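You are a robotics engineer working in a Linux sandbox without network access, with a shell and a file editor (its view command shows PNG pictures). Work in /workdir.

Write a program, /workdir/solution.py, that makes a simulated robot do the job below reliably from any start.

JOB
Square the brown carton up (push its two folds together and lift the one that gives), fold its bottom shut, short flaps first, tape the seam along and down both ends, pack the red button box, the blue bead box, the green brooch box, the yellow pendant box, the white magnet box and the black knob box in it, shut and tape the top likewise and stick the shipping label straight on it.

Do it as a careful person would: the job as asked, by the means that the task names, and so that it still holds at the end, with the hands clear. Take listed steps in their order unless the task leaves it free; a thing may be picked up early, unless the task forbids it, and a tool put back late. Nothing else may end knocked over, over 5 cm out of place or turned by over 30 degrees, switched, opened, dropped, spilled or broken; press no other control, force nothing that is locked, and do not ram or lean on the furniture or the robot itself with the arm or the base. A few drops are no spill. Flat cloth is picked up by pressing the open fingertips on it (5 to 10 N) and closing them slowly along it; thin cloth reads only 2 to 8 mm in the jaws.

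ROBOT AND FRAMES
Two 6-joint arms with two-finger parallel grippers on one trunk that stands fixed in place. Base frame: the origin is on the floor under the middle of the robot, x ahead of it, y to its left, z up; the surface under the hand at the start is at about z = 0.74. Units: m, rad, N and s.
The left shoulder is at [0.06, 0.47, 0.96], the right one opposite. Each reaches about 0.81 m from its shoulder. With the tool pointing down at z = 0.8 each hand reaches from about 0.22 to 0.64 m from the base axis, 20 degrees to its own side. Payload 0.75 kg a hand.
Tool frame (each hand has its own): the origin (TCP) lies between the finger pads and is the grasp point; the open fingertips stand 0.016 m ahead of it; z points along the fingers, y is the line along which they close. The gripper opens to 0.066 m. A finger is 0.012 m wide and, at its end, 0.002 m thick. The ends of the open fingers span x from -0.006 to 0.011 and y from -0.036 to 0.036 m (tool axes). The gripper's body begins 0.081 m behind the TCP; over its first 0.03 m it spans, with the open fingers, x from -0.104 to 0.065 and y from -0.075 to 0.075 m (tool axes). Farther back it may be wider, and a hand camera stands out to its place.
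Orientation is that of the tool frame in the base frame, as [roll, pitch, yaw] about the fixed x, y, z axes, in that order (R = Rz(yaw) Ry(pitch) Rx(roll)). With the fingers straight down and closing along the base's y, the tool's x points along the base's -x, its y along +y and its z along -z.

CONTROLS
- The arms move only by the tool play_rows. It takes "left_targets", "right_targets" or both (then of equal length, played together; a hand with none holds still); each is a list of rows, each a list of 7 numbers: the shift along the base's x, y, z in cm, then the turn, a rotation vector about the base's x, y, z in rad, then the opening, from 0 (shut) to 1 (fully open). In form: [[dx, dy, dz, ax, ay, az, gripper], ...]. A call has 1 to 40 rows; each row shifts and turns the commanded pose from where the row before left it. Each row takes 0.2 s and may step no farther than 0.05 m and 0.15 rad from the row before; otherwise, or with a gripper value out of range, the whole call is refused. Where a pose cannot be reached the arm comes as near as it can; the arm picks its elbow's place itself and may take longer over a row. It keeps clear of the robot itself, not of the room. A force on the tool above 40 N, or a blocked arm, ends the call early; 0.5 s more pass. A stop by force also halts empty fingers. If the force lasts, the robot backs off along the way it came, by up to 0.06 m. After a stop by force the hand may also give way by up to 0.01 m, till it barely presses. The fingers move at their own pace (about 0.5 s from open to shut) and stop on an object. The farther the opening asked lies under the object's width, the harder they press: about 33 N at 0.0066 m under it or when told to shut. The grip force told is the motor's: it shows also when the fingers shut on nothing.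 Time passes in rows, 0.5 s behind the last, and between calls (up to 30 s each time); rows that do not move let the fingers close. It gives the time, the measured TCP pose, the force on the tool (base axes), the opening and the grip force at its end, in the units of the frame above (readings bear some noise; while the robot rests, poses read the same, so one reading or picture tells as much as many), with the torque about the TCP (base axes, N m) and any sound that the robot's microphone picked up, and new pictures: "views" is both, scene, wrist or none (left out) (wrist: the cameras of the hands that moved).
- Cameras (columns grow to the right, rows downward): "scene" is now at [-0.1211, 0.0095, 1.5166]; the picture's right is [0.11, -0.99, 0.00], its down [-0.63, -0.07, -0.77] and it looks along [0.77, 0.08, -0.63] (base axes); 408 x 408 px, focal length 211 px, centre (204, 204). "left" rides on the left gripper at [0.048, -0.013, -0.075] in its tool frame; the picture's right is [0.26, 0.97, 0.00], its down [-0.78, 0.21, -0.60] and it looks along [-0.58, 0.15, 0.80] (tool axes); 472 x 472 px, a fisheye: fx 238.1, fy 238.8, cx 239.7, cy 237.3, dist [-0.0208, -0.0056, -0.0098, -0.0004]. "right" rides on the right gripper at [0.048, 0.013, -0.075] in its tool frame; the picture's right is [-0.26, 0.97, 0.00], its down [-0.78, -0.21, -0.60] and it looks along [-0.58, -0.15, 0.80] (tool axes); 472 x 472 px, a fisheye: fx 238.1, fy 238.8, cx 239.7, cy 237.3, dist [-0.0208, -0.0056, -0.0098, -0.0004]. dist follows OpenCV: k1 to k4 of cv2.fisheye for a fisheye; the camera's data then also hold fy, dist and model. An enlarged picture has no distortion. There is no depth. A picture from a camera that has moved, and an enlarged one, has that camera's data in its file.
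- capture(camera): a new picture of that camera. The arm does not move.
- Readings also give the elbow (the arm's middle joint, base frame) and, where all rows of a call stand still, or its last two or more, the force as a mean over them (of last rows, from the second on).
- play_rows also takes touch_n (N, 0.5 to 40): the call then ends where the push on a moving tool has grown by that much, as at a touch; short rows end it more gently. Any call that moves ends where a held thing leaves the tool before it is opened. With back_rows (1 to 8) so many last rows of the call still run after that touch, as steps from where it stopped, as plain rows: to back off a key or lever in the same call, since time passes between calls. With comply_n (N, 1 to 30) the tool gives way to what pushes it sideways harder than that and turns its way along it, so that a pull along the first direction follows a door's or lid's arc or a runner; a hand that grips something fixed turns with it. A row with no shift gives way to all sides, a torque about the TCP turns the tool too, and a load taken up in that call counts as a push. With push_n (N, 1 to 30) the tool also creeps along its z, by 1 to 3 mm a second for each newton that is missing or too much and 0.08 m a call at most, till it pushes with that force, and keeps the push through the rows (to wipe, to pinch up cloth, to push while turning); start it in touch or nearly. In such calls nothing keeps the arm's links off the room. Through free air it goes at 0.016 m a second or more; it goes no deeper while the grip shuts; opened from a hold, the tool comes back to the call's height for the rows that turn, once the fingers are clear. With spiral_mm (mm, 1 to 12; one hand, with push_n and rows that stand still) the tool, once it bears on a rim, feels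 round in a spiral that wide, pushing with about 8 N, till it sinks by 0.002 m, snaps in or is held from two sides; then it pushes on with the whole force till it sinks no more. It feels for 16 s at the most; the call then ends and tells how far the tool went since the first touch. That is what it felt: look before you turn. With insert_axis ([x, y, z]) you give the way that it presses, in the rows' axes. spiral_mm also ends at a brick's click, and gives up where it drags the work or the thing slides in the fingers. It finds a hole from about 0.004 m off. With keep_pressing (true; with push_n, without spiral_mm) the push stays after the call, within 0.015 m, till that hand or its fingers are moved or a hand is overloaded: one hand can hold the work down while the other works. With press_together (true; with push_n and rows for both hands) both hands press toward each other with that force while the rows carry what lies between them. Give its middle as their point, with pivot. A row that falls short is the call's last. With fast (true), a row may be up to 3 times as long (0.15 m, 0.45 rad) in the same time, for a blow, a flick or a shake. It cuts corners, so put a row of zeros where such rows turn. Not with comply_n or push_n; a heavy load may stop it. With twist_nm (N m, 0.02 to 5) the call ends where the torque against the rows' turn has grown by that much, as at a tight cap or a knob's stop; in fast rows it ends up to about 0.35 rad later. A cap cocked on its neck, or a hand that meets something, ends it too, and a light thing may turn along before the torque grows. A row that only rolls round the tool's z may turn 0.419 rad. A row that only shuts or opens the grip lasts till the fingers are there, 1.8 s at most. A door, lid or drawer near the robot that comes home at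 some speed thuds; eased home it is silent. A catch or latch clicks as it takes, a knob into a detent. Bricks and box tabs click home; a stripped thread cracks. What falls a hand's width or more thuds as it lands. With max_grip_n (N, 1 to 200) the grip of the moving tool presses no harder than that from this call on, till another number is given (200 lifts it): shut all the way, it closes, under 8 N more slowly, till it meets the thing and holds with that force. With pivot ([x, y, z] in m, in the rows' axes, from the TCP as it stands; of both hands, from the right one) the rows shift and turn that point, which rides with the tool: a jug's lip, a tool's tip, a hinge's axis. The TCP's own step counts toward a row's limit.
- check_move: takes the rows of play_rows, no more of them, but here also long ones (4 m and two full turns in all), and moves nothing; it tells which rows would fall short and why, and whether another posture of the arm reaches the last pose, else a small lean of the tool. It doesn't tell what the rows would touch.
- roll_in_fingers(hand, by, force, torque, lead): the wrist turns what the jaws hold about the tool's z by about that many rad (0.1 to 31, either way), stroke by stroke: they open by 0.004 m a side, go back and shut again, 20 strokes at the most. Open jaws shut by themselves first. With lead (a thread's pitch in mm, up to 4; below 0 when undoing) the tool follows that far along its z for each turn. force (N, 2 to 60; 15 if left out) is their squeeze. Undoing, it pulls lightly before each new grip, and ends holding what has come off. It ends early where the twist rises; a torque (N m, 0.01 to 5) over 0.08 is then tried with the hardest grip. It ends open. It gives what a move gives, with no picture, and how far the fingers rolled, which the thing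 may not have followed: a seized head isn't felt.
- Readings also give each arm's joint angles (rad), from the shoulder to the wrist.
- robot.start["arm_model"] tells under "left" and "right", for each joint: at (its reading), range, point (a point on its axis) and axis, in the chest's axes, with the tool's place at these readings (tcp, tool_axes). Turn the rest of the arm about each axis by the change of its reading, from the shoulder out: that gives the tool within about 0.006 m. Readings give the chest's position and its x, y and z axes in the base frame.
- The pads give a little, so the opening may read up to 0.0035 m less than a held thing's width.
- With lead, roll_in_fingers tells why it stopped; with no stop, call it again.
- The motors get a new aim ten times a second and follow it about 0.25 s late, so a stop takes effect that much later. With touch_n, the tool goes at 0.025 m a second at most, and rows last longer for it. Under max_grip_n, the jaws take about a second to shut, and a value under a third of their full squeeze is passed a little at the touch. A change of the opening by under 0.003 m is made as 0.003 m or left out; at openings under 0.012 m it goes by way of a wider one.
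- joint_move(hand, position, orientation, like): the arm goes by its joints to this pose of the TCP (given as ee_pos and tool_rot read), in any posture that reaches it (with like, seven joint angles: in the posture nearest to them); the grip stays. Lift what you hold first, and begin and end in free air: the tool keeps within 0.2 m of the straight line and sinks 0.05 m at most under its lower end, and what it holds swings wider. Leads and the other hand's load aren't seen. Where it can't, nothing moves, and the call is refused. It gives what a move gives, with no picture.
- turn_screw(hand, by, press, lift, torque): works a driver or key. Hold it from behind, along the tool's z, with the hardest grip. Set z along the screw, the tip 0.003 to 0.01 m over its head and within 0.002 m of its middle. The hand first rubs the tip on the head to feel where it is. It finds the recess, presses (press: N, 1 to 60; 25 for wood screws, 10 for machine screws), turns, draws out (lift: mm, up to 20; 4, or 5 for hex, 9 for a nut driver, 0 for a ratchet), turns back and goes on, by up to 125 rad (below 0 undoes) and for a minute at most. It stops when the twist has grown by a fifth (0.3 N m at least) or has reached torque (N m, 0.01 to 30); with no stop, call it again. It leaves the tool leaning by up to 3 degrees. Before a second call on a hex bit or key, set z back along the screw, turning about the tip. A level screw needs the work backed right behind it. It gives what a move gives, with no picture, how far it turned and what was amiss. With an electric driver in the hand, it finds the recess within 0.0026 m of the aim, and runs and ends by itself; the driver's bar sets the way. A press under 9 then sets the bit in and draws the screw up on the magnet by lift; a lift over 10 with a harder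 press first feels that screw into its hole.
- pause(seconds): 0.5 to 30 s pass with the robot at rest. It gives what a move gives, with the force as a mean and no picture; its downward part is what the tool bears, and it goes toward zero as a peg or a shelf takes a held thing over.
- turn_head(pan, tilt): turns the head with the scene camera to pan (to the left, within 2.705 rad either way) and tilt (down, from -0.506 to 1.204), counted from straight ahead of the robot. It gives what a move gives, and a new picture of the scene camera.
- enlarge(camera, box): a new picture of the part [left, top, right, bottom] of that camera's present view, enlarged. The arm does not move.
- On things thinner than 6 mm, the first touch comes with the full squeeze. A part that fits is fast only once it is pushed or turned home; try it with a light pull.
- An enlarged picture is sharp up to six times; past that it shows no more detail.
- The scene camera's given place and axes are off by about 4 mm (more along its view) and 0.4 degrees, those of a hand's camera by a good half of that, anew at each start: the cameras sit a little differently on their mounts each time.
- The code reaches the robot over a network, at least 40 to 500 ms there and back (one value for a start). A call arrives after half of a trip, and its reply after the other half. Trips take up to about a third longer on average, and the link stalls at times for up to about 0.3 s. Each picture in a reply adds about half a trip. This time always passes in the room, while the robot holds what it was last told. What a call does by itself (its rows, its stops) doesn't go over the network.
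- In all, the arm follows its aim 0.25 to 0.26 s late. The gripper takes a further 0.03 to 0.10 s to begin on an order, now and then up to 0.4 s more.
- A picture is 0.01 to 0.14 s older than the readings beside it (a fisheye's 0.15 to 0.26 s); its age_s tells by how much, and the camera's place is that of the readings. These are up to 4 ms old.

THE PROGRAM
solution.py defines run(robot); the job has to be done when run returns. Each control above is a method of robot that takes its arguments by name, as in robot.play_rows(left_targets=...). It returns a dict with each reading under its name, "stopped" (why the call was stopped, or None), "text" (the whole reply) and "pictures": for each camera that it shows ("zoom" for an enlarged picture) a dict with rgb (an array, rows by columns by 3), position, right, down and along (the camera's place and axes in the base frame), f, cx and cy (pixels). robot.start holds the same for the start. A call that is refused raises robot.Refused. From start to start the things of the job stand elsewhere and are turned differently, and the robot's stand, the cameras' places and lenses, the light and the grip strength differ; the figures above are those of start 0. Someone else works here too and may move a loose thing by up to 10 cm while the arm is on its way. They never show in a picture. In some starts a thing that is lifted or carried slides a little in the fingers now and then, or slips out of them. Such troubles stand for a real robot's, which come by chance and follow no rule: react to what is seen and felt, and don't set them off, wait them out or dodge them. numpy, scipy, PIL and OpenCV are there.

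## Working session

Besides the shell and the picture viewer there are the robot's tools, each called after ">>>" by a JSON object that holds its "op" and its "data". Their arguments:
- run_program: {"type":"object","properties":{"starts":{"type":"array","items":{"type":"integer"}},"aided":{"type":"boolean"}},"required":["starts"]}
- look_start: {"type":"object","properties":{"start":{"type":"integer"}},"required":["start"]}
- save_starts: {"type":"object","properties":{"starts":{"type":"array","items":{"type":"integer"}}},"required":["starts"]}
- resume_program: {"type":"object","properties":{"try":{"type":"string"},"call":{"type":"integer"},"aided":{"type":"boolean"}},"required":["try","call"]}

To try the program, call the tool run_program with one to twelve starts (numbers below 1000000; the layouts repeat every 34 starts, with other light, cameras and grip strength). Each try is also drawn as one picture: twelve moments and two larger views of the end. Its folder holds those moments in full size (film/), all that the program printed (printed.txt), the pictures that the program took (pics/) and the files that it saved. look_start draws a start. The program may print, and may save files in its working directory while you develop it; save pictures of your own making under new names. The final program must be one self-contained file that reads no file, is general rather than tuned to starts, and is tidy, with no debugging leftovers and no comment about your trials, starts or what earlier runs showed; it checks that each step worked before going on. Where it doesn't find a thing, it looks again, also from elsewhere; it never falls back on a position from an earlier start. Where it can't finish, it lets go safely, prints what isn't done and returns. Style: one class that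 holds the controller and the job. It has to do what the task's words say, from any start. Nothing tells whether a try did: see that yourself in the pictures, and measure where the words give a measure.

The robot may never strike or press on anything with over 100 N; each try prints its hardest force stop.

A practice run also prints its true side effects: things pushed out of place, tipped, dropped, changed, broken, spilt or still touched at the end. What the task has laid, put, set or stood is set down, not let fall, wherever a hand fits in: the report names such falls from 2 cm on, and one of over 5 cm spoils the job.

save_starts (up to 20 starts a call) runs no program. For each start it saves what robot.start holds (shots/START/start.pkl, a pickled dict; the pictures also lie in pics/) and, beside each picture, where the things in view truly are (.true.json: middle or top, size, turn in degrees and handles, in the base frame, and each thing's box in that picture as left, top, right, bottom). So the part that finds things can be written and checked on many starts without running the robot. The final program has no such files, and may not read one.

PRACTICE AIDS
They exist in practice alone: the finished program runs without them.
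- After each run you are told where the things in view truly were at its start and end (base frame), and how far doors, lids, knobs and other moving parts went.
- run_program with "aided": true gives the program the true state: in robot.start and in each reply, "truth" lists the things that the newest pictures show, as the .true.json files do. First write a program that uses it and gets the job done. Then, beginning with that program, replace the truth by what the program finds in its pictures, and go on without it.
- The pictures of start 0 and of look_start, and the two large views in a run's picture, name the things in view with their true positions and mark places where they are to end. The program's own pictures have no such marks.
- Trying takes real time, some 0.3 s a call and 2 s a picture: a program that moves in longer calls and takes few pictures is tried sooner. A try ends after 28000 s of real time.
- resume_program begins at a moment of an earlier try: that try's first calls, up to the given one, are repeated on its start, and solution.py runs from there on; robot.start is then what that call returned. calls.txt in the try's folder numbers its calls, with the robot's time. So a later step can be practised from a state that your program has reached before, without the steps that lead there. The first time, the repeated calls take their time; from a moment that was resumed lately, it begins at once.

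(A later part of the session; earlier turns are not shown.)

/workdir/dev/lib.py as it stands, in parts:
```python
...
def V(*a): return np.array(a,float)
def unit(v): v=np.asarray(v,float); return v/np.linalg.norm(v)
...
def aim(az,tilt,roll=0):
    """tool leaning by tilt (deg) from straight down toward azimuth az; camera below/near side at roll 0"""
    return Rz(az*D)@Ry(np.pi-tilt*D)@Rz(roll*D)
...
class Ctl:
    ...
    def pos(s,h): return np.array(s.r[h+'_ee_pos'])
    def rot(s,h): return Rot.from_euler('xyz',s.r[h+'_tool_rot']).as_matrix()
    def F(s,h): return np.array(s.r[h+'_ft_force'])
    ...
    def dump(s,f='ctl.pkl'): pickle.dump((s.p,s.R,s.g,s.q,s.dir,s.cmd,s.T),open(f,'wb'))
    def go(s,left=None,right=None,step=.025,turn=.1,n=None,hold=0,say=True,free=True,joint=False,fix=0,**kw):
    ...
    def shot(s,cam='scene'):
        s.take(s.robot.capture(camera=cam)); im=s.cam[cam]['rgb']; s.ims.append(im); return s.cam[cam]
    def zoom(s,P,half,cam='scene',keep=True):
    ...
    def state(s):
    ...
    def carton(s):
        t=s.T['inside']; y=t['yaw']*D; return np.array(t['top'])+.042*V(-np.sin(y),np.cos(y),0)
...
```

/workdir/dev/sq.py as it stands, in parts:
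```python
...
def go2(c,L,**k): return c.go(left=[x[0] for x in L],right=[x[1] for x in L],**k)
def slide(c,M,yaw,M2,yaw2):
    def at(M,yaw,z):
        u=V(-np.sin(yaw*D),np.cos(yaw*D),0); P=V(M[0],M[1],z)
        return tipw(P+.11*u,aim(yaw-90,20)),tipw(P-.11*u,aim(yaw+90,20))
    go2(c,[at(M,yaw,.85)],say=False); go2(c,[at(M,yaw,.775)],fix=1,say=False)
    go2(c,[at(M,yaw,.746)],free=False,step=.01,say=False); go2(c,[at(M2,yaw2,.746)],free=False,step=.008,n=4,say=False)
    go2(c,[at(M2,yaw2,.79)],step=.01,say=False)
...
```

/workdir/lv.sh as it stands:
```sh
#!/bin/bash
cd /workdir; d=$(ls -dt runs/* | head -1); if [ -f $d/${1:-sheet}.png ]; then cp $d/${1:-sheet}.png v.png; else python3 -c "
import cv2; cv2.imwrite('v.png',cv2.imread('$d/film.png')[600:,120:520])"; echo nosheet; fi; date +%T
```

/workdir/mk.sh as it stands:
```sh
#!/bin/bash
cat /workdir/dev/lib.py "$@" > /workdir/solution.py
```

```bash
cd /workdir; cat > dev/e12.py <<'E'
def tipl(P,R,g=1):
    """trailing (lowest) corner on the height of P, leading corner over P"""
    p=P-R@V(-.006,0,.016); p[2]=P[2]-(R@V(.006,0,.016))[2]; return (p,R,g)
def main(c):
    slide(c,(.465,.025),0,(.44,.04),0); c.state()
    for lL,lR,dz,ov,dl in [(15,15,.003,.02,10),(15,15,0,.02,10),(15,15,.005,.02,10),(15,15,.003,.02,0),(25,15,.003,.02,10),(25,15,.003,.036,10),(10,10,.003,.025,0),(10,10,.003,.025,20),(25,8,.003,.03,0),(15,15,.003,.05,10),(20,20,.002,.01,10)]:
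        x,yB=c.carton()[:2]+V(0,.105)
        def at(x,yB,a,b,zl,zr,d=0): return tipl(V(x,yB-a,.74+zl),aim(-90,lL+d)),tipl(V(x,yB-.36+b,.74+zr),aim(90,lR+d))
        go2(c,[at(x,yB,-.01,-.01,.03,.03)],say=False)
        go2(c,[at(x,yB,-.01,-.01,-.01,-.01)],free=False,step=.01,say=False)
        eL,eR=[c.pos(h)[2]-c.p[h][2]-.01 for h in('left','right')]
        k=ov/2; y2=.218; x2=x+np.clip(.44-x,-.004,.004)-k*.3
        go2(c,[at(x,yB,-.01,-.01,eL-.002,eR+dz),at(x2,y2,k,k,eL-.002,eR+dz)],free=False,step=.006,say=False)
        z0=c.pos('right')[2]-at(0,0,0,0,0,eR)[1][0][2]
        go2(c,[at(x2,y2,k,k+.003,eL-.002,eR+dz+.025,dl/3)],free=False,step=.008,say=False)
        c.shot(); a1=180-c.T['back wall']['now']
        go2(c,[at(x2,y2,k,k+.019,eL-.002,eR+dz+.07,dl)],free=False,step=.008,say=False)
        c.shot(); c.ims.pop();c.ims.pop(); a2=180-c.T['back wall']['now']
        print(lL,lR,dz,ov,dl,f'e {eL*1000:.0f} {eR*1000:.0f} z0 {z0*1000:.1f}','->',a1,a2,'F',c.F('left')[1],c.F('right')[1],c.T['back wall']['centre'])
        go2(c,[at(x2,y2,k,k,eL-.002,eR+.008),at(x2,y2,-.008,-.008,0.003,.008),at(x2,y2,-.008,-.008,.03,.03)],free=False,step=.012,say=False); c.shot(); c.ims.pop()
E
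./mk.sh dev/sq.py dev/e12.py; python3 dev/mock.py 4
```

```text
mock ok 119 s 106 calls
```

>>> {"op": "run_program", "data": {"starts": [4], "aided": true}}

```text
start 4: the program ran to its end; ended at 138 s after 106 calls; force stops 0; side effects: none; picture: runs/023_start4/film.png
truly, at the start (base frame, m): red button box middle [0.395, 0.397, 0.769], turned -87.0 degrees; brown carton inside top [0.423, 0.1, 0.818], turned -90.0 degrees; blue bead box middle [0.395, 0.303, 0.769], turned -94.0 degrees; green brooch box middle [0.485, 0.397, 0.769], turned -89.0 degrees; yellow pendant box middle [0.485, 0.303, 0.769], turned -87.0 degrees; white magnet box middle [0.575, 0.397, 0.769], turned -94.0 degrees; black knob box middle [0.575, 0.303, 0.769], turned -89.0 degrees; shipping label middle [0.5, -0.407, 0.827], turned -90.0 degrees; brown carton back bottom flap middle [0.379, -0.05, 0.751], turned to 0.0 degrees (shut 90.0, open 0.0); brown carton front bottom flap middle [0.379, 0.1, 0.742], turned to 0.0 degrees (shut 90.0, open 0.0); brown carton left bottom flap middle [0.383, 0.13, 0.748], turned to 0.0 degrees (shut 90.0, open 0.0); brown carton back wall middle [0.466, -0.05, 0.751], turned to 178.0 degrees (shut 90.0, open 0.0); brown carton left wall middle [0.465, 0.13, 0.748], turned to 2.0 degrees (shut 90.0, open 0.0); brown carton back top flap middle [0.552, -0.05, 0.751], turned to 0.0 degrees (shut 90.0, open 0.0); brown carton front top flap middle [0.552, 0.1, 0.742], turned to 0.0 degrees (shut 90.0, open 0.0); brown carton left top flap middle [0.548, 0.13, 0.748], turned to 0.0 degrees (shut 90.0, open 0.0)
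truly, at the end (base frame, m): red button box middle [0.394, 0.397, 0.769], turned -88.0 degrees; brown carton inside top [0.402, 0.147, 0.818], turned -91.0 degrees; blue bead box middle [0.388, 0.321, 0.769], turned -88.0 degrees; green brooch box middle [0.484, 0.396, 0.769], turned -90.0 degrees; yellow pendant box middle [0.475, 0.325, 0.769], turned -83.0 degrees; white magnet box middle [0.574, 0.396, 0.769], turned -95.0 degrees; black knob box middle [0.573, 0.302, 0.769], turned -90.0 degrees; shipping label middle [0.5, -0.407, 0.827], turned -90.0 degrees; brown carton left wall middle [0.444, 0.176, 0.748], turned to 2.0 degrees (shut 90.0, open 0.0); brown carton left bottom flap middle [0.362, 0.177, 0.748], turned to 0.0 degrees (shut 90.0, open 0.0); brown carton left top flap middle [0.526, 0.175, 0.748], turned to 0.0 degrees (shut 90.0, open 0.0); order board middle [0.483, 0.351, 0.746], turned -91.0 degrees; brown carton right wall middle [0.442, -0.034, 0.744], turned to 2.0 degrees (shut 90.0, open 0.0); red tape gun middle [0.504, -0.26, 0.781], turned 0.0 degrees; brown carton front bottom flap middle [0.357, 0.147, 0.742], turned to 0.0 degrees (shut 90.0, open 0.0); brown carton right top flap middle [0.524, -0.035, 0.744], turned to -0.1 degrees (shut 90.0, open 0.0)
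truly, parts that move: brown carton back bottom flap turns from 90 (shut) to 0 (open) degrees: 0 at the start, 0 to 0.1 on the way, 0.1 at the end; brown carton front bottom flap turns from 90 (shut) to 0 (open) degrees: 0 at the start, 0 to 0 on the way, 0 at the end; brown carton left bottom flap turns from 90 (shut) to 0 (open) degrees: 0 at the start, 0 to 0 on the way, 0 at the end; brown carton back wall turns from 90 (shut) to 0 (open) degrees: 178 at the start, 177.9 to 178 on the way, 178 at the end; brown carton left wall turns from 90 (shut) to 0 (open) degrees: 2 at the start, 2 to 2.1 on the way, 2 at the end; brown carton back top flap turns from 90 (shut) to 0 (open) degrees: 0 at the start, 0 to 0.1 on the way, 0.1 at the end; brown carton front top flap turns from 90 (shut) to 0 (open) degrees: 0 at the start, 0 to 0 on the way, 0 at the end; brown carton left top flap turns from 90 (shut) to 0 (open) degrees: 0 at the start, 0 to 0 on the way, 0 at the end
    bbf=0 btf=0 bw=178 fbf=0 ftf=0 in[0.4, 0.113, 0.818] -90.0 lbf=0 ltf=0 lw=2
15 15 0.003 0.02 10 e -1 2 z0 5.6 -> 2.0 2.0999999999999943 F 5.3 -5.6 [0.445, -0.023, 0.796]
15 15 0 0.02 10 e 9 1 z0 1.0 -> 2.0 2.0 F -2.5 4.6 [0.44, -0.026, 0.751]
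15 15 0.005 0.02 10 e 10 1 z0 1.3 -> 2.0 2.0 F -1.7 5.2 [0.439, -0.025, 0.751]
15 15 0.003 0.02 0 e 9 1 z0 -0.1 -> 2.0 2.0 F 4.0 -0.6 [0.439, -0.025, 0.751]
25 15 0.003 0.02 10 e 7 1 z0 -0.1 -> 2.0 2.0 F -0.7 5.3 [0.439, -0.025, 0.751]
25 15 0.003 0.036 10 e 13 1 z0 -0.2 -> 2.0 2.0 F -1.3 0.0 [0.442, -0.009, 0.751]
10 10 0.003 0.025 0 e 10 1 z0 0.0 -> 2.0 2.0 F 3.8 -1.9 [0.443, -0.003, 0.751]
10 10 0.003 0.025 20 e 10 1 z0 0.0 -> 2.0 2.0 F -0.9 5.2 [0.443, -0.003, 0.751]
25 8 0.003 0.03 0 e 8 2 z0 -0.4 -> 2.0 2.0 F 3.2 -0.8 [0.442, -0.004, 0.751]
15 15 0.003 0.05 10 e 9 1 z0 -0.0 -> 2.0 2.0 F -2.0 4.6 [0.442, -0.004, 0.751]
20 20 0.002 0.01 10 e 9 1 z0 0.1 -> 2.0 2.0 F -1.4 3.2 [0.442, -0.004, 0.751]
```

```bash
cd /workdir; cat > dev/e13.py <<'E'
def main(c):
    x=.465
    RL=aim(-90,15); RR=aim(90,15)
    c.go(left=(V(x,.222,.85),RL,1),right=(V(x,-.166,.85),RR,1),say=False)
    c.go(left=(V(x,.222,.785),RL,1),right=(V(x,-.166,.785),RR,1),fix=1,say=False)
    c.go(left=(V(x,.222,.758),RL,1),right=(V(x,-.166,.759),RR,1),free=False,step=.01)
    c.go(left=(V(x,.208,.758),RL,1),right=(V(x,-.148,.759),RR,1),step=.005,free=False)
    def look():
        for h in('left','right'): c.zoom(c.pos(h)+c.rot(h)@V(0,.028,.012),.022,h)
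    look()
    for a in (10,14,18,22,26,30):
        t=a*D
        c.go(right=(V(x,-.005-.142*np.cos(t),.757+.142*np.sin(t)),aim(90,15+a/3),1),left=(V(x,.208+a*.00005,.758),aim(-90,15+min(a,60)/3),1),step=.008,free=False)
        c.state()
        if a in(10,18,30): look()
    c.cols=4;c.size=380
E
./mk.sh dev/sq.py dev/e13.py; python3 dev/mock.py 4
```

```text
mock ok 13 s 25 calls
```

>>> {"op": "run_program", "data": {"starts": [4], "aided": true}}

```text
start 4: the program ran to its end; ended at 16 s after 25 calls; force stops 0; side effects: carton right is still touched; carton back is still touched; carton left is still touched; picture: runs/024_start4/film.png
truly, at the start (base frame, m): red button box middle [0.395, 0.397, 0.769], turned -87.0 degrees; brown carton inside top [0.423, 0.1, 0.818], turned -90.0 degrees; blue bead box middle [0.395, 0.303, 0.769], turned -94.0 degrees; green brooch box middle [0.485, 0.397, 0.769], turned -89.0 degrees; yellow pendant box middle [0.485, 0.303, 0.769], turned -87.0 degrees; white magnet box middle [0.575, 0.397, 0.769], turned -94.0 degrees; black knob box middle [0.575, 0.303, 0.769], turned -89.0 degrees; shipping label middle [0.5, -0.407, 0.827], turned -90.0 degrees; brown carton back bottom flap middle [0.379, -0.05, 0.751], turned to 0.0 degrees (shut 90.0, open 0.0); brown carton front bottom flap middle [0.379, 0.1, 0.742], turned to 0.0 degrees (shut 90.0, open 0.0); brown carton left bottom flap middle [0.383, 0.13, 0.748], turned to 0.0 degrees (shut 90.0, open 0.0); brown carton back wall middle [0.466, -0.05, 0.751], turned to 178.0 degrees (shut 90.0, open 0.0); brown carton left wall middle [0.465, 0.13, 0.748], turned to 2.0 degrees (shut 90.0, open 0.0); brown carton back top flap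 middle [0.552, -0.05, 0.751], turned to 0.0 degrees (shut 90.0, open 0.0); brown carton front top flap middle [0.552, 0.1, 0.742], turned to 0.0 degrees (shut 90.0, open 0.0); brown carton left top flap middle [0.548, 0.13, 0.748], turned to 0.0 degrees (shut 90.0, open 0.0)
truly, at the end (base frame, m): red button box middle [0.395, 0.397, 0.769], turned -87.0 degrees; brown carton inside top [0.435, 0.109, 0.82], turned -91.0 degrees; blue bead box middle [0.395, 0.303, 0.769], turned -94.0 degrees; green brooch box middle [0.485, 0.397, 0.769], turned -89.0 degrees; yellow pendant box middle [0.485, 0.303, 0.769], turned -87.0 degrees; white magnet box middle [0.575, 0.397, 0.769], turned -94.0 degrees; black knob box middle [0.575, 0.303, 0.769], turned -89.0 degrees; shipping label middle [0.5, -0.407, 0.827], turned -90.0 degrees; brown carton left wall middle [0.478, 0.148, 0.782], turned to 27.2 degrees (shut 90.0, open 0.0); brown carton right wall middle [0.475, -0.064, 0.775], turned to 27.2 degrees (shut 90.0, open 0.0); brown carton left bottom flap middle [0.396, 0.149, 0.782], turned to 0.0 degrees (shut 90.0, open 0.0); brown carton back wall middle [0.475, -0.025, 0.814], turned to 152.8 degrees (shut 90.0, open 0.0); brown carton left top flap middle [0.56, 0.147, 0.782], turned to 0.0 degrees (shut 90.0, open 0.0); brown carton right bottom flap middle [0.392, -0.062, 0.775], turned to -0.0 degrees (shut 90.0, open 0.0); brown carton right top flap middle [0.557, -0.065, 0.775], turned to -0.0 degrees (shut 90.0, open 0.0); order board middle [0.485, 0.35, 0.746], turned -90.0 degrees
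truly, parts that move: brown carton back bottom flap turns from 90 (shut) to 0 (open) degrees: 0 at the start, 0 to 0 on the way, 0 at the end; brown carton front bottom flap turns from 90 (shut) to 0 (open) degrees: 0 at the start, 0 to 0 on the way, 0 at the end; brown carton left bottom flap turns from 90 (shut) to 0 (open) degrees: 0 at the start, 0 to 0 on the way, 0 at the end; brown carton back wall turns from 90 (shut) to 0 (open) degrees: 178 at the start, 152.8 to 178 on the way, 152.8 at the end; brown carton left wall turns from 90 (shut) to 0 (open) degrees: 2 at the start, 2 to 27.2 on the way, 27.2 at the end; brown carton back top flap turns from 90 (shut) to 0 (open) degrees: 0 at the start, 0 to 0 on the way, 0 at the end; brown carton front top flap turns from 90 (shut) to 0 (open) degrees: 0 at the start, 0 to 0 on the way, 0 at the end; brown carton left top flap turns from 90 (shut) to 0 (open) degrees: 0 at the start, 0 to 0 on the way, 0 at the end
t7 l[466 224 757] e[ 1  2 -1] r0.5 F[ 2 -1  3] r[ 465 -165  767] e[0 1 8] r0.8 F[-1  0  6]
t8 l[466 218 756] e[ 1 10 -2] r0.8 F[-8 10  6] r[ 468 -158  762] e[  3 -10   3] r0.5 F[ -7 -12   4]
t10 l[468 219 756] e[ 3 10 -2] r1.2 F[5 5 3] r[ 467 -157  773] e[  2 -13  -9] r1.6 F[ 7 -1 -5]
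    bbf=0 bw=178 in[0.433, 0.11, 0.823] -90.0 lbf=0 ltf=0 lw=2 rw=2
t11 l[469 220 756] e[ 4 11 -2] r1.1 F[ 4  5 -2] r[ 467 -156  783] e[  2 -13  -9] r1.8 F[ 5 -3 -5]
    bbf=0 bw=178 in[0.435, 0.112, 0.827] -91.0 lbf=0 ltf=0 lw=2 rw=2
t12 l[469 220 755] e[ 4 12 -3] r1.2 F[4 7 3] r[ 468 -155  792] e[  3 -15  -9] r1.8 F[ 6 -4 -4]
    bbf=0 bw=178 in[0.435, 0.115, 0.829] -91.0 lbf=0 ltf=0 lw=2 rw=2
t14 l[470 222 755] e[ 5 13 -3] r1.4 F[ 4  8 -1] r[ 467 -153  799] e[  2 -16 -11] r2.0 F[ 4 -6 -4]
    bbf=0 bw=174 in[0.436, 0.116, 0.829] -91.0 lbf=0 ltf=0 lw=6 rw=6
t14 l[470 223 755] e[ 5 14 -3] r1.5 F[4 7 1] r[ 468 -149  808] e[  3 -16 -11] r1.9 F[  0 -10  -3]
    bw=165 in[0.436, 0.113, 0.824] -91.0 lbf=0 ltf=0 lw=15 rbf=-0 rw=15
t16 l[470 223 755] e[ 5 14 -3] r1.2 F[6 9 4] r[ 472 -142  823] e[  7 -14  -5] r1.2 F[ 2 -6 -3]
    bw=153 in[0.435, 0.109, 0.82] -91.0 lbf=0 ltf=0 lw=27 rbf=-0 rw=27
```

```bash
cd /workdir; ./lv.sh
```

```text
04:23:11
```

View /workdir/v.png

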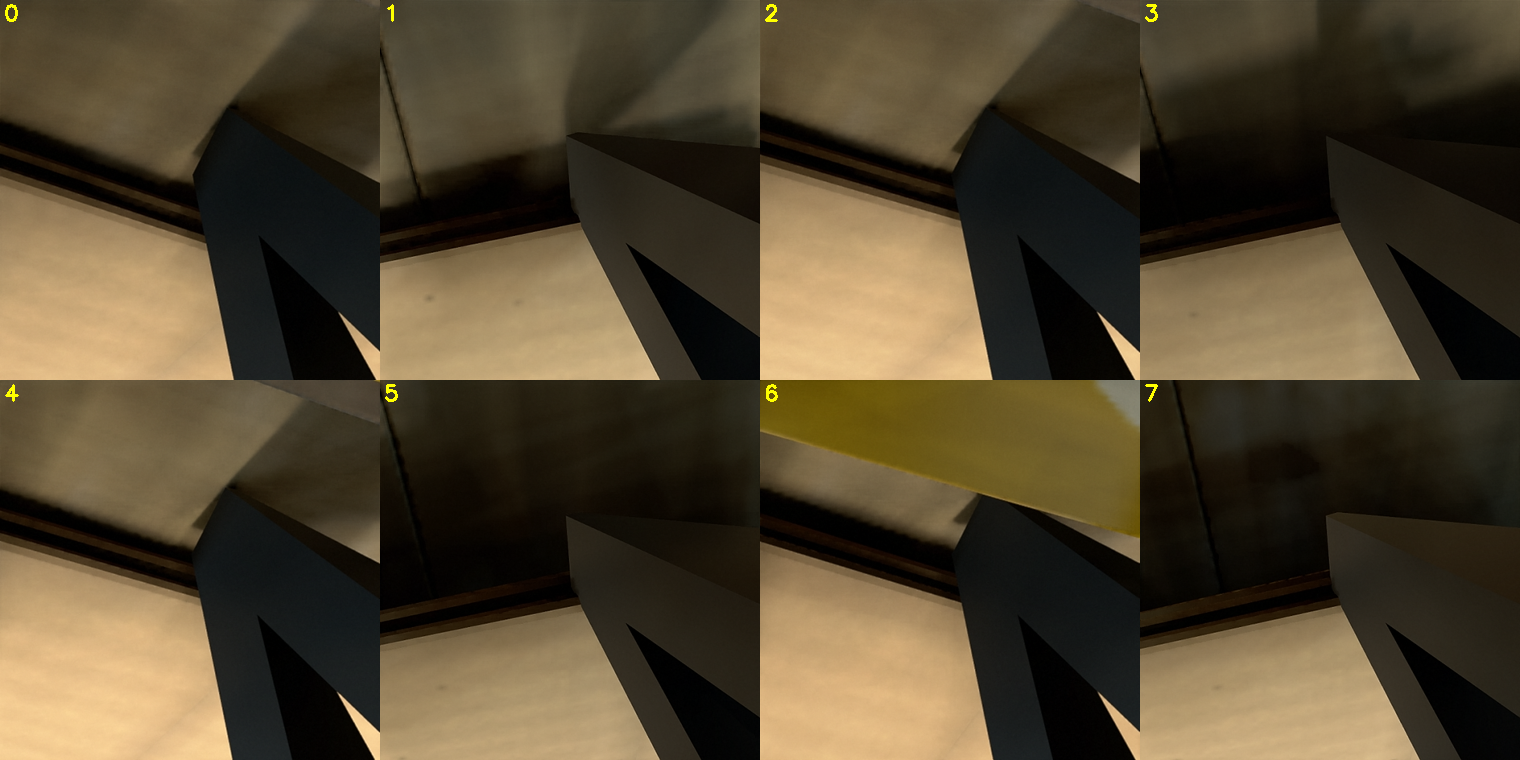

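```bash
cd /workdir; cat > dev/e12.py <<'E'
def tipl(P,R,g=1):
    """trailing (lowest) corner on the height of P, leading corner over P"""
    p=P-R@V(-.006,0,.016); p[2]=P[2]-(R@V(.006,0,.016))[2]; return (p,R,g)
def main(c):
    c.go(left=(V(.44,.2,.9),aim(-90,15),1),right=(V(.44,-.15,.9),aim(90,15),1),say=False)
    for lL,lR,zL,dz,ov in TR:
        c.shot(); c.ims.pop(); C=c.carton(); yaw=c.T['inside']['yaw']+90
        if abs(C[1]-.111)>.004 or abs(C[0]-.44)>.015 or abs(yaw)>1.5:
            slide(c,C[:2]-.075*V(-np.sin(yaw*D),np.cos(yaw*D)),yaw,(.44,.036),0); c.shot(); c.ims.pop()
        x,yB=c.carton()[:2]+V(0,.105)
        def at(a,b,zl,zr,d=0,dx=0): return tipl(V(x+dx,yB-a,.74+zl),aim(-90,lL+d)),tipl(V(x+dx,yB-.36+b,.74+zr),aim(90,lR+d))
        go2(c,[at(-.008,-.006,.03,.03)],say=False)
        go2(c,[at(-.008,-.006,-.01,-.01)],free=False,step=.01,say=False)
        eL,eR=[c.pos(h)[2]-c.p[h][2]-.01 for h in('left','right')]
        k=ov/2; dx=-k*.3
        go2(c,[at(-.008,-.006,eL+zL,eR+dz-.002),at(k,k,eL+zL,eR+dz-.002,0,dx)],free=False,step=.006,say=False)
        z0=c.pos('right')[2]-at(0,0,0,eR)[1][0][2]; z1=c.pos('left')[2]-at(0,0,eL,eR)[0][0][2]
        go2(c,[at(k,k+.004,eL+zL,eR+dz+.04,5,dx)],free=False,step=.008,say=False)
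        c.shot(); a1=180-c.T['back wall']['now']
        go2(c,[at(k,k+.016,eL+zL,eR+dz+.08,10,dx)],free=False,step=.008,say=False)
        c.shot(); c.ims=[]; a2=180-c.T['back wall']['now']
        print(lL,lR,zL,dz,ov,f'e {eL*1000:.0f} {eR*1000:.0f} zL {z1*1000:.1f} zR {z0*1000:.1f} -> {a1:.0f} {a2:.0f} F',c.F('left')[1],c.F('right')[1],c.T['back wall']['centre'][2])
        go2(c,[at(k,k,eL+zL,eR+.008,0,dx),at(-.008,-.006,0.003,.008),at(-.008,-.006,.03,.03)],free=False,step=.012,say=False)
TR=[(15,15,0,.004,.036),(15,15,0,.002,.036),(15,15,0,0,.036),(15,15,0,.006,.036),(15,25,0,.002,.036),(15,25,0,0,.036),
    (25,15,0,.004,.036),(25,15,0,.002,.036),(25,25,0,.001,.036),(8,15,0,.004,.036),(15,15,-.005,.004,.036),(15,15,.002,.004,.036),(15,15,0,.004,.05),(15,15,0,0,.05),(8,8,0,.002,.04),(30,30,-.002,0,.04)]
E
./mk.sh dev/sq.py dev/e12.py; python3 dev/mock.py 4
```

```text
mock ok 281 s 242 calls
```

>>> {"op": "run_program", "data": {"starts": [4], "aided": true}}

```text
start 4: the program ran to its end; ended at 330 s after 257 calls; force stops 0; side effects: none; picture: runs/025_start4/film.png
truly, at the start (base frame, m): red button box middle [0.395, 0.397, 0.769], turned -87.0 degrees; brown carton inside top [0.423, 0.1, 0.818], turned -90.0 degrees; blue bead box middle [0.395, 0.303, 0.769], turned -94.0 degrees; green brooch box middle [0.485, 0.397, 0.769], turned -89.0 degrees; yellow pendant box middle [0.485, 0.303, 0.769], turned -87.0 degrees; white magnet box middle [0.575, 0.397, 0.769], turned -94.0 degrees; black knob box middle [0.575, 0.303, 0.769], turned -89.0 degrees; shipping label middle [0.5, -0.407, 0.827], turned -90.0 degrees; brown carton back bottom flap middle [0.379, -0.05, 0.751], turned to 0.0 degrees (shut 90.0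, open 0.0); brown carton front bottom flap middle [0.379, 0.1, 0.742], turned to 0.0 degrees (shut 90.0, open 0.0); brown carton left bottom flap middle [0.383, 0.13, 0.748], turned to 0.0 degrees (shut 90.0, open 0.0); brown carton back wall middle [0.466, -0.05, 0.751], turned to 178.0 degrees (shut 90.0, open 0.0); brown carton left wall middle [0.465, 0.13, 0.748], turned to 2.0 degrees (shut 90.0, open 0.0); brown carton back top flap middle [0.552, -0.05, 0.751], turned to 0.0 degrees (shut 90.0, open 0.0); brown carton front top flap middle [0.552, 0.1, 0.742], turned to 0.0 degrees (shut 90.0, open 0.0); brown carton left top flap middle [0.548, 0.13, 0.748], turned to 0.0 degrees (shut 90.0, open 0.0)
truly, at the end (base frame, m): red button box middle [0.396, 0.399, 0.769], turned -87.0 degrees; brown carton inside top [0.405, 0.149, 0.818], turned -92.0 degrees; blue bead box middle [0.395, 0.305, 0.769], turned -94.0 degrees; green brooch box middle [0.486, 0.398, 0.769], turned -89.0 degrees; yellow pendant box middle [0.485, 0.308, 0.769], turned -87.0 degrees; white magnet box middle [0.576, 0.398, 0.769], turned -94.0 degrees; black knob box middle [0.575, 0.304, 0.769], turned -89.0 degrees; shipping label middle [0.5, -0.407, 0.827], turned -90.0 degrees; brown carton left wall middle [0.448, 0.178, 0.749], turned to 2.6 degrees (shut 90.0, open 0.0); brown carton left bottom flap middle [0.366, 0.181, 0.749], turned to 0.0 degrees (shut 90.0, open 0.0); brown carton left top flap middle [0.531, 0.175, 0.749], turned to 0.1 degrees (shut 90.0, open 0.0); order board middle [0.486, 0.353, 0.746], turned -91.0 degrees; red tape gun middle [0.504, -0.26, 0.781], turned 0.0 degrees; brown carton front bottom flap middle [0.361, 0.151, 0.742], turned to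 0.3 degrees (shut 90.0, open 0.0); brown carton right wall middle [0.441, -0.032, 0.745], turned to 2.6 degrees (shut 90.0, open 0.0); brown carton right top flap middle [0.523, -0.035, 0.745], turned to 0.1 degrees (shut 90.0, open 0.0)
truly, parts that move: brown carton back bottom flap turns from 90 (shut) to 0 (open) degrees: 0 at the start, -0.2 to 0.5 on the way, -0.2 at the end; brown carton front bottom flap turns from 90 (shut) to 0 (open) degrees: 0 at the start, 0 to 2.9 on the way, 0.3 at the end; brown carton left bottom flap turns from 90 (shut) to 0 (open) degrees: 0 at the start, -1.2 to 0.2 on the way, 0 at the end; brown carton back wall turns from 90 (shut) to 0 (open) degrees: 178 at the start, 143.5 to 178 on the way, 177.4 at the end; brown carton left wall turns from 90 (shut) to 0 (open) degrees: 2 at the start, 2 to 36.5 on the way, 2.6 at the end; brown carton back top flap turns from 90 (shut) to 0 (open) degrees: 0 at the start, 0 to 0.5 on the way, 0.3 at the end; brown carton front top flap turns from 90 (shut) to 0 (open) degrees: 0 at the start, 0 to 0.3 on the way, 0.2 at the end; brown carton left top flap turns from 90 (shut) to 0 (open) degrees: 0 at the start, 0 to 0.1 on the way, 0.1 at the end
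15 15 0 0.004 0.036 e -2 2 zL 7.1 zR 5.4 -> 2 2 F -3.8 0.8 0.751
15 15 0 0.002 0.036 e -1 2 zL 6.0 zR 4.8 -> 2 2 F -1.9 -0.9 0.751
15 15 0 0 0.036 e -1 2 zL 5.9 zR 0.7 -> 2 2 F 4.6 -6.1 0.805
15 15 0 0.006 0.036 e -2 2 zL 5.5 zR 11.4 -> 2 2 F -1.5 0.3 0.751
15 25 0 0.002 0.036 e -2 3 zL 6.2 zR 3.1 -> 2 2 F 1.7 -7.0 0.804
15 25 0 0 0.036 e -1 3 zL 6.0 zR 3.1 -> 2 2 F 2.7 -7.5 0.802
25 15 0 0.004 0.036 e 1 2 zL 4.6 zR 5.1 -> 2 2 F -0.7 -0.3 0.751
25 15 0 0.002 0.036 e -1 2 zL 1.7 zR 5.2 -> 2 2 F -1.2 -0.6 0.751
25 25 0 0.001 0.036 e 1 3 zL 2.0 zR 3.5 -> 2 2 F -1.2 0.1 0.751
8 15 0 0.004 0.036 e -1 1 zL 3.6 zR 5.6 -> 2 2 F 6.0 -14.1 0.803
15 15 -0.005 0.004 0.036 e -1 2 zL -0.3 zR 3.7 -> 15 35 F 8.4 -10.5 0.832
15 15 0.002 0.004 0.036 e -1 2 zL 3.8 zR 2.7 -> 18 36 F 3.3 -4.3 0.837
15 15 0 0.004 0.05 e -2 1 zL 2.3 zR 1.3 -> 18 36 F 10.8 -8.9 0.835
15 15 0 0 0.05 e -2 2 zL 6.0 zR -0.1 -> 15 29 F 13.0 -11.2 0.822
8 8 0 0.002 0.04 e -1 1 zL 5.7 zR 3.3 -> 14 17 F 10.5 -10.2 0.817
30 30 -0.002 0 0.04 e 2 4 zL 2.8 zR 4.3 -> 6 6 F -0.4 -0.2 0.762
```

```bash
cd /workdir
cat > dev/e12.py <<'E'
def tipl(P,R,g=1):
    """trailing (lowest) corner on the height of P, leading corner over P"""
    p=P-R@V(-.006,0,.016); p[2]=P[2]-(R@V(.006,0,.016))[2]; return (p,R,g)
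def main(c):
    g=.4
    c.go(left=(V(.44,.2,.9),aim(-90,15),1),right=(V(.44,-.15,.9),aim(90,15),1),say=False)
    for lL,lR,hc,ov in TR:
        c.shot(); c.ims.pop(); C=c.carton(); yaw=c.T['inside']['yaw']+90
        slide(c,C[:2]-.075*V(-np.sin(yaw*D),np.cos(yaw*D)),yaw,(.44,.033),0); c.shot(); c.ims.pop(); a0=180-c.T['back wall']['now']
        x,yB=c.carton()[:2]+V(0,.105)
        L=lambda a,z,dx=0: tipl(V(x+dx,yB-a,.74+z),aim(-90,lL),g)
        R=lambda b,z,dx=0: tipl(V(x+dx,yB-.36+b,.74+z),aim(90,lR),g)
        c.go(left=L(-.012,.03),right=R(-.005,.03),say=False)
        c.go(left=L(-.012,-.01),right=R(-.005,-.01),free=False,step=.01,say=False)
        eL,eR=[c.pos(h)[2]-c.p[h][2]-.01 for h in('left','right')]
        want=eR+hc-.012*np.sin(lR*D); z=want
        c.go(left=L(-.012,eL-.006),right=[R(-.005,z),R(.004,z)],free=False,step=.005,say=False)
        for i in range(6):
            err=c.pos('right')[2]-R(0,want)[0][2]
            if abs(err)<.0006: break
            z-=np.clip(err,-.003,.003); c.go(right=R(.004+.0005*(i+1),z),free=False,say=False,hold=1)
        k=ov/2; dx=-k*.3
        c.go(left=[L(-.002,eL-.006),L(k-.002,eL-.009,dx)],right=[R(.008,z),R(k+.002,z-.002,dx)],free=False,step=.005,say=False)
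        z0=c.pos('right')[2]-R(0,want)[0][2]; z1=c.pos('left')[2]-L(0,eL)[0][2]
        c.go(right=R(k+.003,z+.022,dx),free=False,step=.006,say=False)
        c.shot(); c.ims=[]; a1=180-c.T['back wall']['now']
        print(lL,lR,hc,ov,f'e {eL*1000:.0f} {eR*1000:.0f} it{i} err{err*1000:.1f} zL {z1*1000:.1f} zR {z0*1000:.1f} {a0:.1f}-> {a1:.1f} F',c.F('left')[1],c.F('right')[1],c.T['back wall']['centre'][2])
        c.go(left=[L(k,eL-.006),L(-.012,.002),L(-.012,.03)],right=[R(k,z+.003),R(-.005,z+.003),R(-.005,.03)],free=False,step=.012,say=False)
TR=[(22,22,h,.04) for h in(.0045,.012,.006,.0105,.0075,.009)]+[(15,22,.0075,.04),(15,22,.009,.04),(22,22,.008,.028),(22,15,.008,.04),(22,22,.006,.055),(22,22,.0105,.055)]
E
./mk.sh dev/sq.py dev/e12.py; python3 dev/mock.py 4
```

```text
mock ok 197 s 170 calls
```

>>> {"op": "run_program", "data": {"starts": [4], "aided": true}}

```text
start 4: the program ran to its end; ended at 262 s after 217 calls; force stops 7, the hardest at 54 N; side effects: none; picture: runs/026_start4/film.png
truly, at the start (base frame, m): red button box middle [0.395, 0.397, 0.769], turned -87.0 degrees; brown carton inside top [0.423, 0.1, 0.818], turned -90.0 degrees; blue bead box middle [0.395, 0.303, 0.769], turned -94.0 degrees; green brooch box middle [0.485, 0.397, 0.769], turned -89.0 degrees; yellow pendant box middle [0.485, 0.303, 0.769], turned -87.0 degrees; white magnet box middle [0.575, 0.397, 0.769], turned -94.0 degrees; black knob box middle [0.575, 0.303, 0.769], turned -89.0 degrees; shipping label middle [0.5, -0.407, 0.827], turned -90.0 degrees; brown carton back bottom flap middle [0.379, -0.05, 0.751], turned to 0.0 degrees (shut 90.0, open 0.0); brown carton front bottom flap middle [0.379, 0.1, 0.742], turned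 to 0.0 degrees (shut 90.0, open 0.0); brown carton left bottom flap middle [0.383, 0.13, 0.748], turned to 0.0 degrees (shut 90.0, open 0.0); brown carton back wall middle [0.466, -0.05, 0.751], turned to 178.0 degrees (shut 90.0, open 0.0); brown carton left wall middle [0.465, 0.13, 0.748], turned to 2.0 degrees (shut 90.0, open 0.0); brown carton back top flap middle [0.552, -0.05, 0.751], turned to 0.0 degrees (shut 90.0, open 0.0); brown carton front top flap middle [0.552, 0.1, 0.742], turned to 0.0 degrees (shut 90.0, open 0.0); brown carton left top flap middle [0.548, 0.13, 0.748], turned to 0.0 degrees (shut 90.0, open 0.0)
truly, at the end (base frame, m): red button box middle [0.395, 0.397, 0.769], turned -87.0 degrees; brown carton inside top [0.412, 0.082, 0.818], turned -89.0 degrees; blue bead box middle [0.395, 0.303, 0.769], turned -94.0 degrees; green brooch box middle [0.485, 0.397, 0.769], turned -89.0 degrees; yellow pendant box middle [0.485, 0.302, 0.769], turned -88.0 degrees; white magnet box middle [0.575, 0.397, 0.769], turned -94.0 degrees; black knob box middle [0.575, 0.303, 0.769], turned -89.0 degrees; shipping label middle [0.5, -0.407, 0.827], turned -90.0 degrees; brown carton left wall middle [0.453, 0.127, 0.788], turned to 34.4 degrees (shut 90.0, open 0.0); brown carton right wall middle [0.459, -0.085, 0.785], turned to 34.4 degrees (shut 90.0, open 0.0); red tape gun middle [0.504, -0.26, 0.781], turned 0.0 degrees; brown carton right bottom flap middle [0.376, -0.087, 0.784], turned to 0.1 degrees (shut 90.0, open 0.0); brown carton left top flap middle [0.536, 0.129, 0.788], turned to 0.0 degrees (shut 90.0, open 0.0); brown carton left bottom flap middle [0.371, 0.125, 0.788], turned to 0.0 degrees (shut 90.0, open 0.0); order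 board middle [0.485, 0.35, 0.746], turned -90.0 degrees; brown carton right top flap middle [0.541, -0.083, 0.785], turned to 0.8 degrees (shut 90.0, open 0.0)
truly, parts that move: brown carton back bottom flap turns from 90 (shut) to 0 (open) degrees: 0 at the start, 0 to 0 on the way, 0 at the end; brown carton front bottom flap turns from 90 (shut) to 0 (open) degrees: 0 at the start, 0 to 0 on the way, 0 at the end; brown carton left bottom flap turns from 90 (shut) to 0 (open) degrees: 0 at the start, 0 to 0 on the way, 0 at the end; brown carton back wall turns from 90 (shut) to 0 (open) degrees: 178 at the start, 89.6 to 178 on the way, 145.6 at the end; brown carton left wall turns from 90 (shut) to 0 (open) degrees: 2 at the start, 2 to 90.4 on the way, 34.4 at the end; brown carton back top flap turns from 90 (shut) to 0 (open) degrees: 0 at the start, 0 to 0 on the way, 0 at the end; brown carton front top flap turns from 90 (shut) to 0 (open) degrees: 0 at the start, 0 to 0.9 on the way, 0.9 at the end; brown carton left top flap turns from 90 (shut) to 0 (open) degrees: 0 at the start, 0 to 0.1 on the way, 0 at the end
22 22 0.0045 0.04 e -1 2 it4 err-0.1 zL -1.6 zR -0.4 2.0-> 2.0 F 26.0 -9.1 0.755
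22 22 0.012 0.04 e -1 2 it0 err-0.0 zL -1.0 zR 4.2 2.0-> 2.0 F 4.0 -0.2 0.751
22 22 0.006 0.04 e -2 2 it2 err0.3 zL -0.7 zR -1.9 2.0-> 2.3 F 20.6 -12.9 0.757
22 22 0.0105 0.04 e -0 2 it3 err0.3 zL -2.5 zR -0.5 2.0-> 2.0 F 7.6 -0.4 0.751
22 22 0.0075 0.04 e -0 2 it5 err-1.4 zL -2.2 zR -3.2 2.0-> 2.0 F 22.5 -13.8 0.762
22 22 0.009 0.04 e -1 2 it3 err-0.0 zL -1.8 zR -0.4 2.0-> 2.0 F 15.2 -1.1 0.749
15 22 0.0075 0.04 e -2 2 it3 err-0.5 zL -0.1 zR -0.0 2.0-> 3.1 F 25.5 -11.4 0.758
15 22 0.009 0.04 e -2 2 it3 err0.5 zL -0.4 zR -0.6 2.0-> 2.0 F 15.4 -0.6 0.75
22 22 0.008 0.028 e -2 2 it5 err1.0 zL -1.1 zR 0.8 2.0-> 2.0 F 12.4 -0.4 0.749
22 15 0.008 0.04 e -1 1 it3 err0.1 zL -2.4 zR 0.0 2.0-> 2.0 F 8.3 1.6 0.749
22 22 0.006 0.055 e -1 2 it3 err0.2 zL -1.4 zR -2.1 2.0-> 2.0 F 3.0 -13.0 0.752
22 22 0.0105 0.055 e -3 2 it1 err-0.1 zL 0.8 zR 3.9 56.5-> 34.4 F 2.3 -1.4 0.83
```

```bash
cd /workdir
cat > dev/sq.py <<'E'
UP=V(0,0,1)
def tipw(P,R,g=1):
    """waypoint that puts the leading corner of the fingertips at P"""
    return (P-R@V(-.006,0,.016),R,g)
def go2(c,L,**k): return c.go(left=[x[0] for x in L],right=[x[1] for x in L],**k)
def slide(c,M,yaw,M2,yaw2):
    def at(M,yaw,z):
        u=V(-np.sin(yaw*D),np.cos(yaw*D),0); P=V(M[0],M[1],z)
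        return tipw(P+.11*u,aim(yaw-90,20)),tipw(P-.11*u,aim(yaw+90,20))
    go2(c,[at(M,yaw,.85)],say=False); go2(c,[at(M,yaw,.775)],fix=1,say=False)
    go2(c,[at(M,yaw,.746)],free=False,step=.01,say=False); go2(c,[at(M2,yaw2,.746)],free=False,step=.008,n=4,say=False)
    go2(c,[at(M2,yaw2,.79)],step=.01,say=False)
def open5(c):
    x=.465
    RL=aim(-90,15); RR=aim(90,15)
    c.go(left=(V(x,.222,.85),RL,1),right=(V(x,-.166,.85),RR,1),say=False)
    c.go(left=(V(x,.222,.785),RL,1),right=(V(x,-.166,.785),RR,1),fix=1,say=False)
    c.go(left=(V(x,.222,.758),RL,1),right=(V(x,-.166,.759),RR,1),free=False,step=.01,say=False)
    c.go(left=(V(x,.208,.758),RL,1),right=(V(x,-.148,.759),RR,1),step=.005,free=False,say=False)
    for a in (10,30):
        t=a*D
        c.go(right=(V(x,-.005-.142*np.cos(t),.757+.142*np.sin(t)),aim(90,15+a/3),1),left=(V(x,.208+a*.00005,.758),aim(-90,15+min(a,60)/3),1),step=.008,free=False,say=False)
def square(c,C,yaw,goal,top=150):
    u=V(-np.sin(yaw*D),np.cos(yaw*D),0)
    A0=V(C[0],C[1],.745)-.105*u
    def at(th,over,dz=0,back=0):
        psi=45*D*np.clip((th-60)/90,0,1); t=np.pi-th*D+psi
        w=np.cos(t)*u+np.sin(t)*UP; f=np.cos(psi)*u+np.sin(psi)*UP
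        B=.21*f; Cc=.15*w
        k=np.clip((th-30)/60,0,1); A=A0*(1-k)+k*(V(*goal,.745)-.105*u)
        d=unit(B-Cc); lean=15+30*np.clip(th/90,0,1)
        return tipw(A+B-d*over/2+UP*dz,aim(yaw-90,lean)),tipw(A+Cc+d*over/2+UP*dz,aim(yaw+90,lean))
    for seq in ((45,60),(75,),(90,),(105,),(120,),(135,),(top,),(135,120),(105,90)):
        go2(c,[at(a,.025 if seq[0]<=seq[-1] else .012) for a in seq],free=False,step=.012); c.state()
        if seq[-1] in (120,top): c.zoom(V(.43,0.02,.85),.28)
    go2(c,[at(90,-.06,.01)],free=False,step=.012); c.state(); c.zoom(V(.43,0.02,.85),.28)
E
cat > dev/e11.py <<'E'
def main(c):
    open5(c); c.state()
    square(c,V(.465,.105,0),0,(.44,.04)); c.dump()
    c.cols=2
E
./mk.sh dev/sq.py dev/e11.py; python3 dev/mock.py 4
```

```text
mock ok 23 s 32 calls
```

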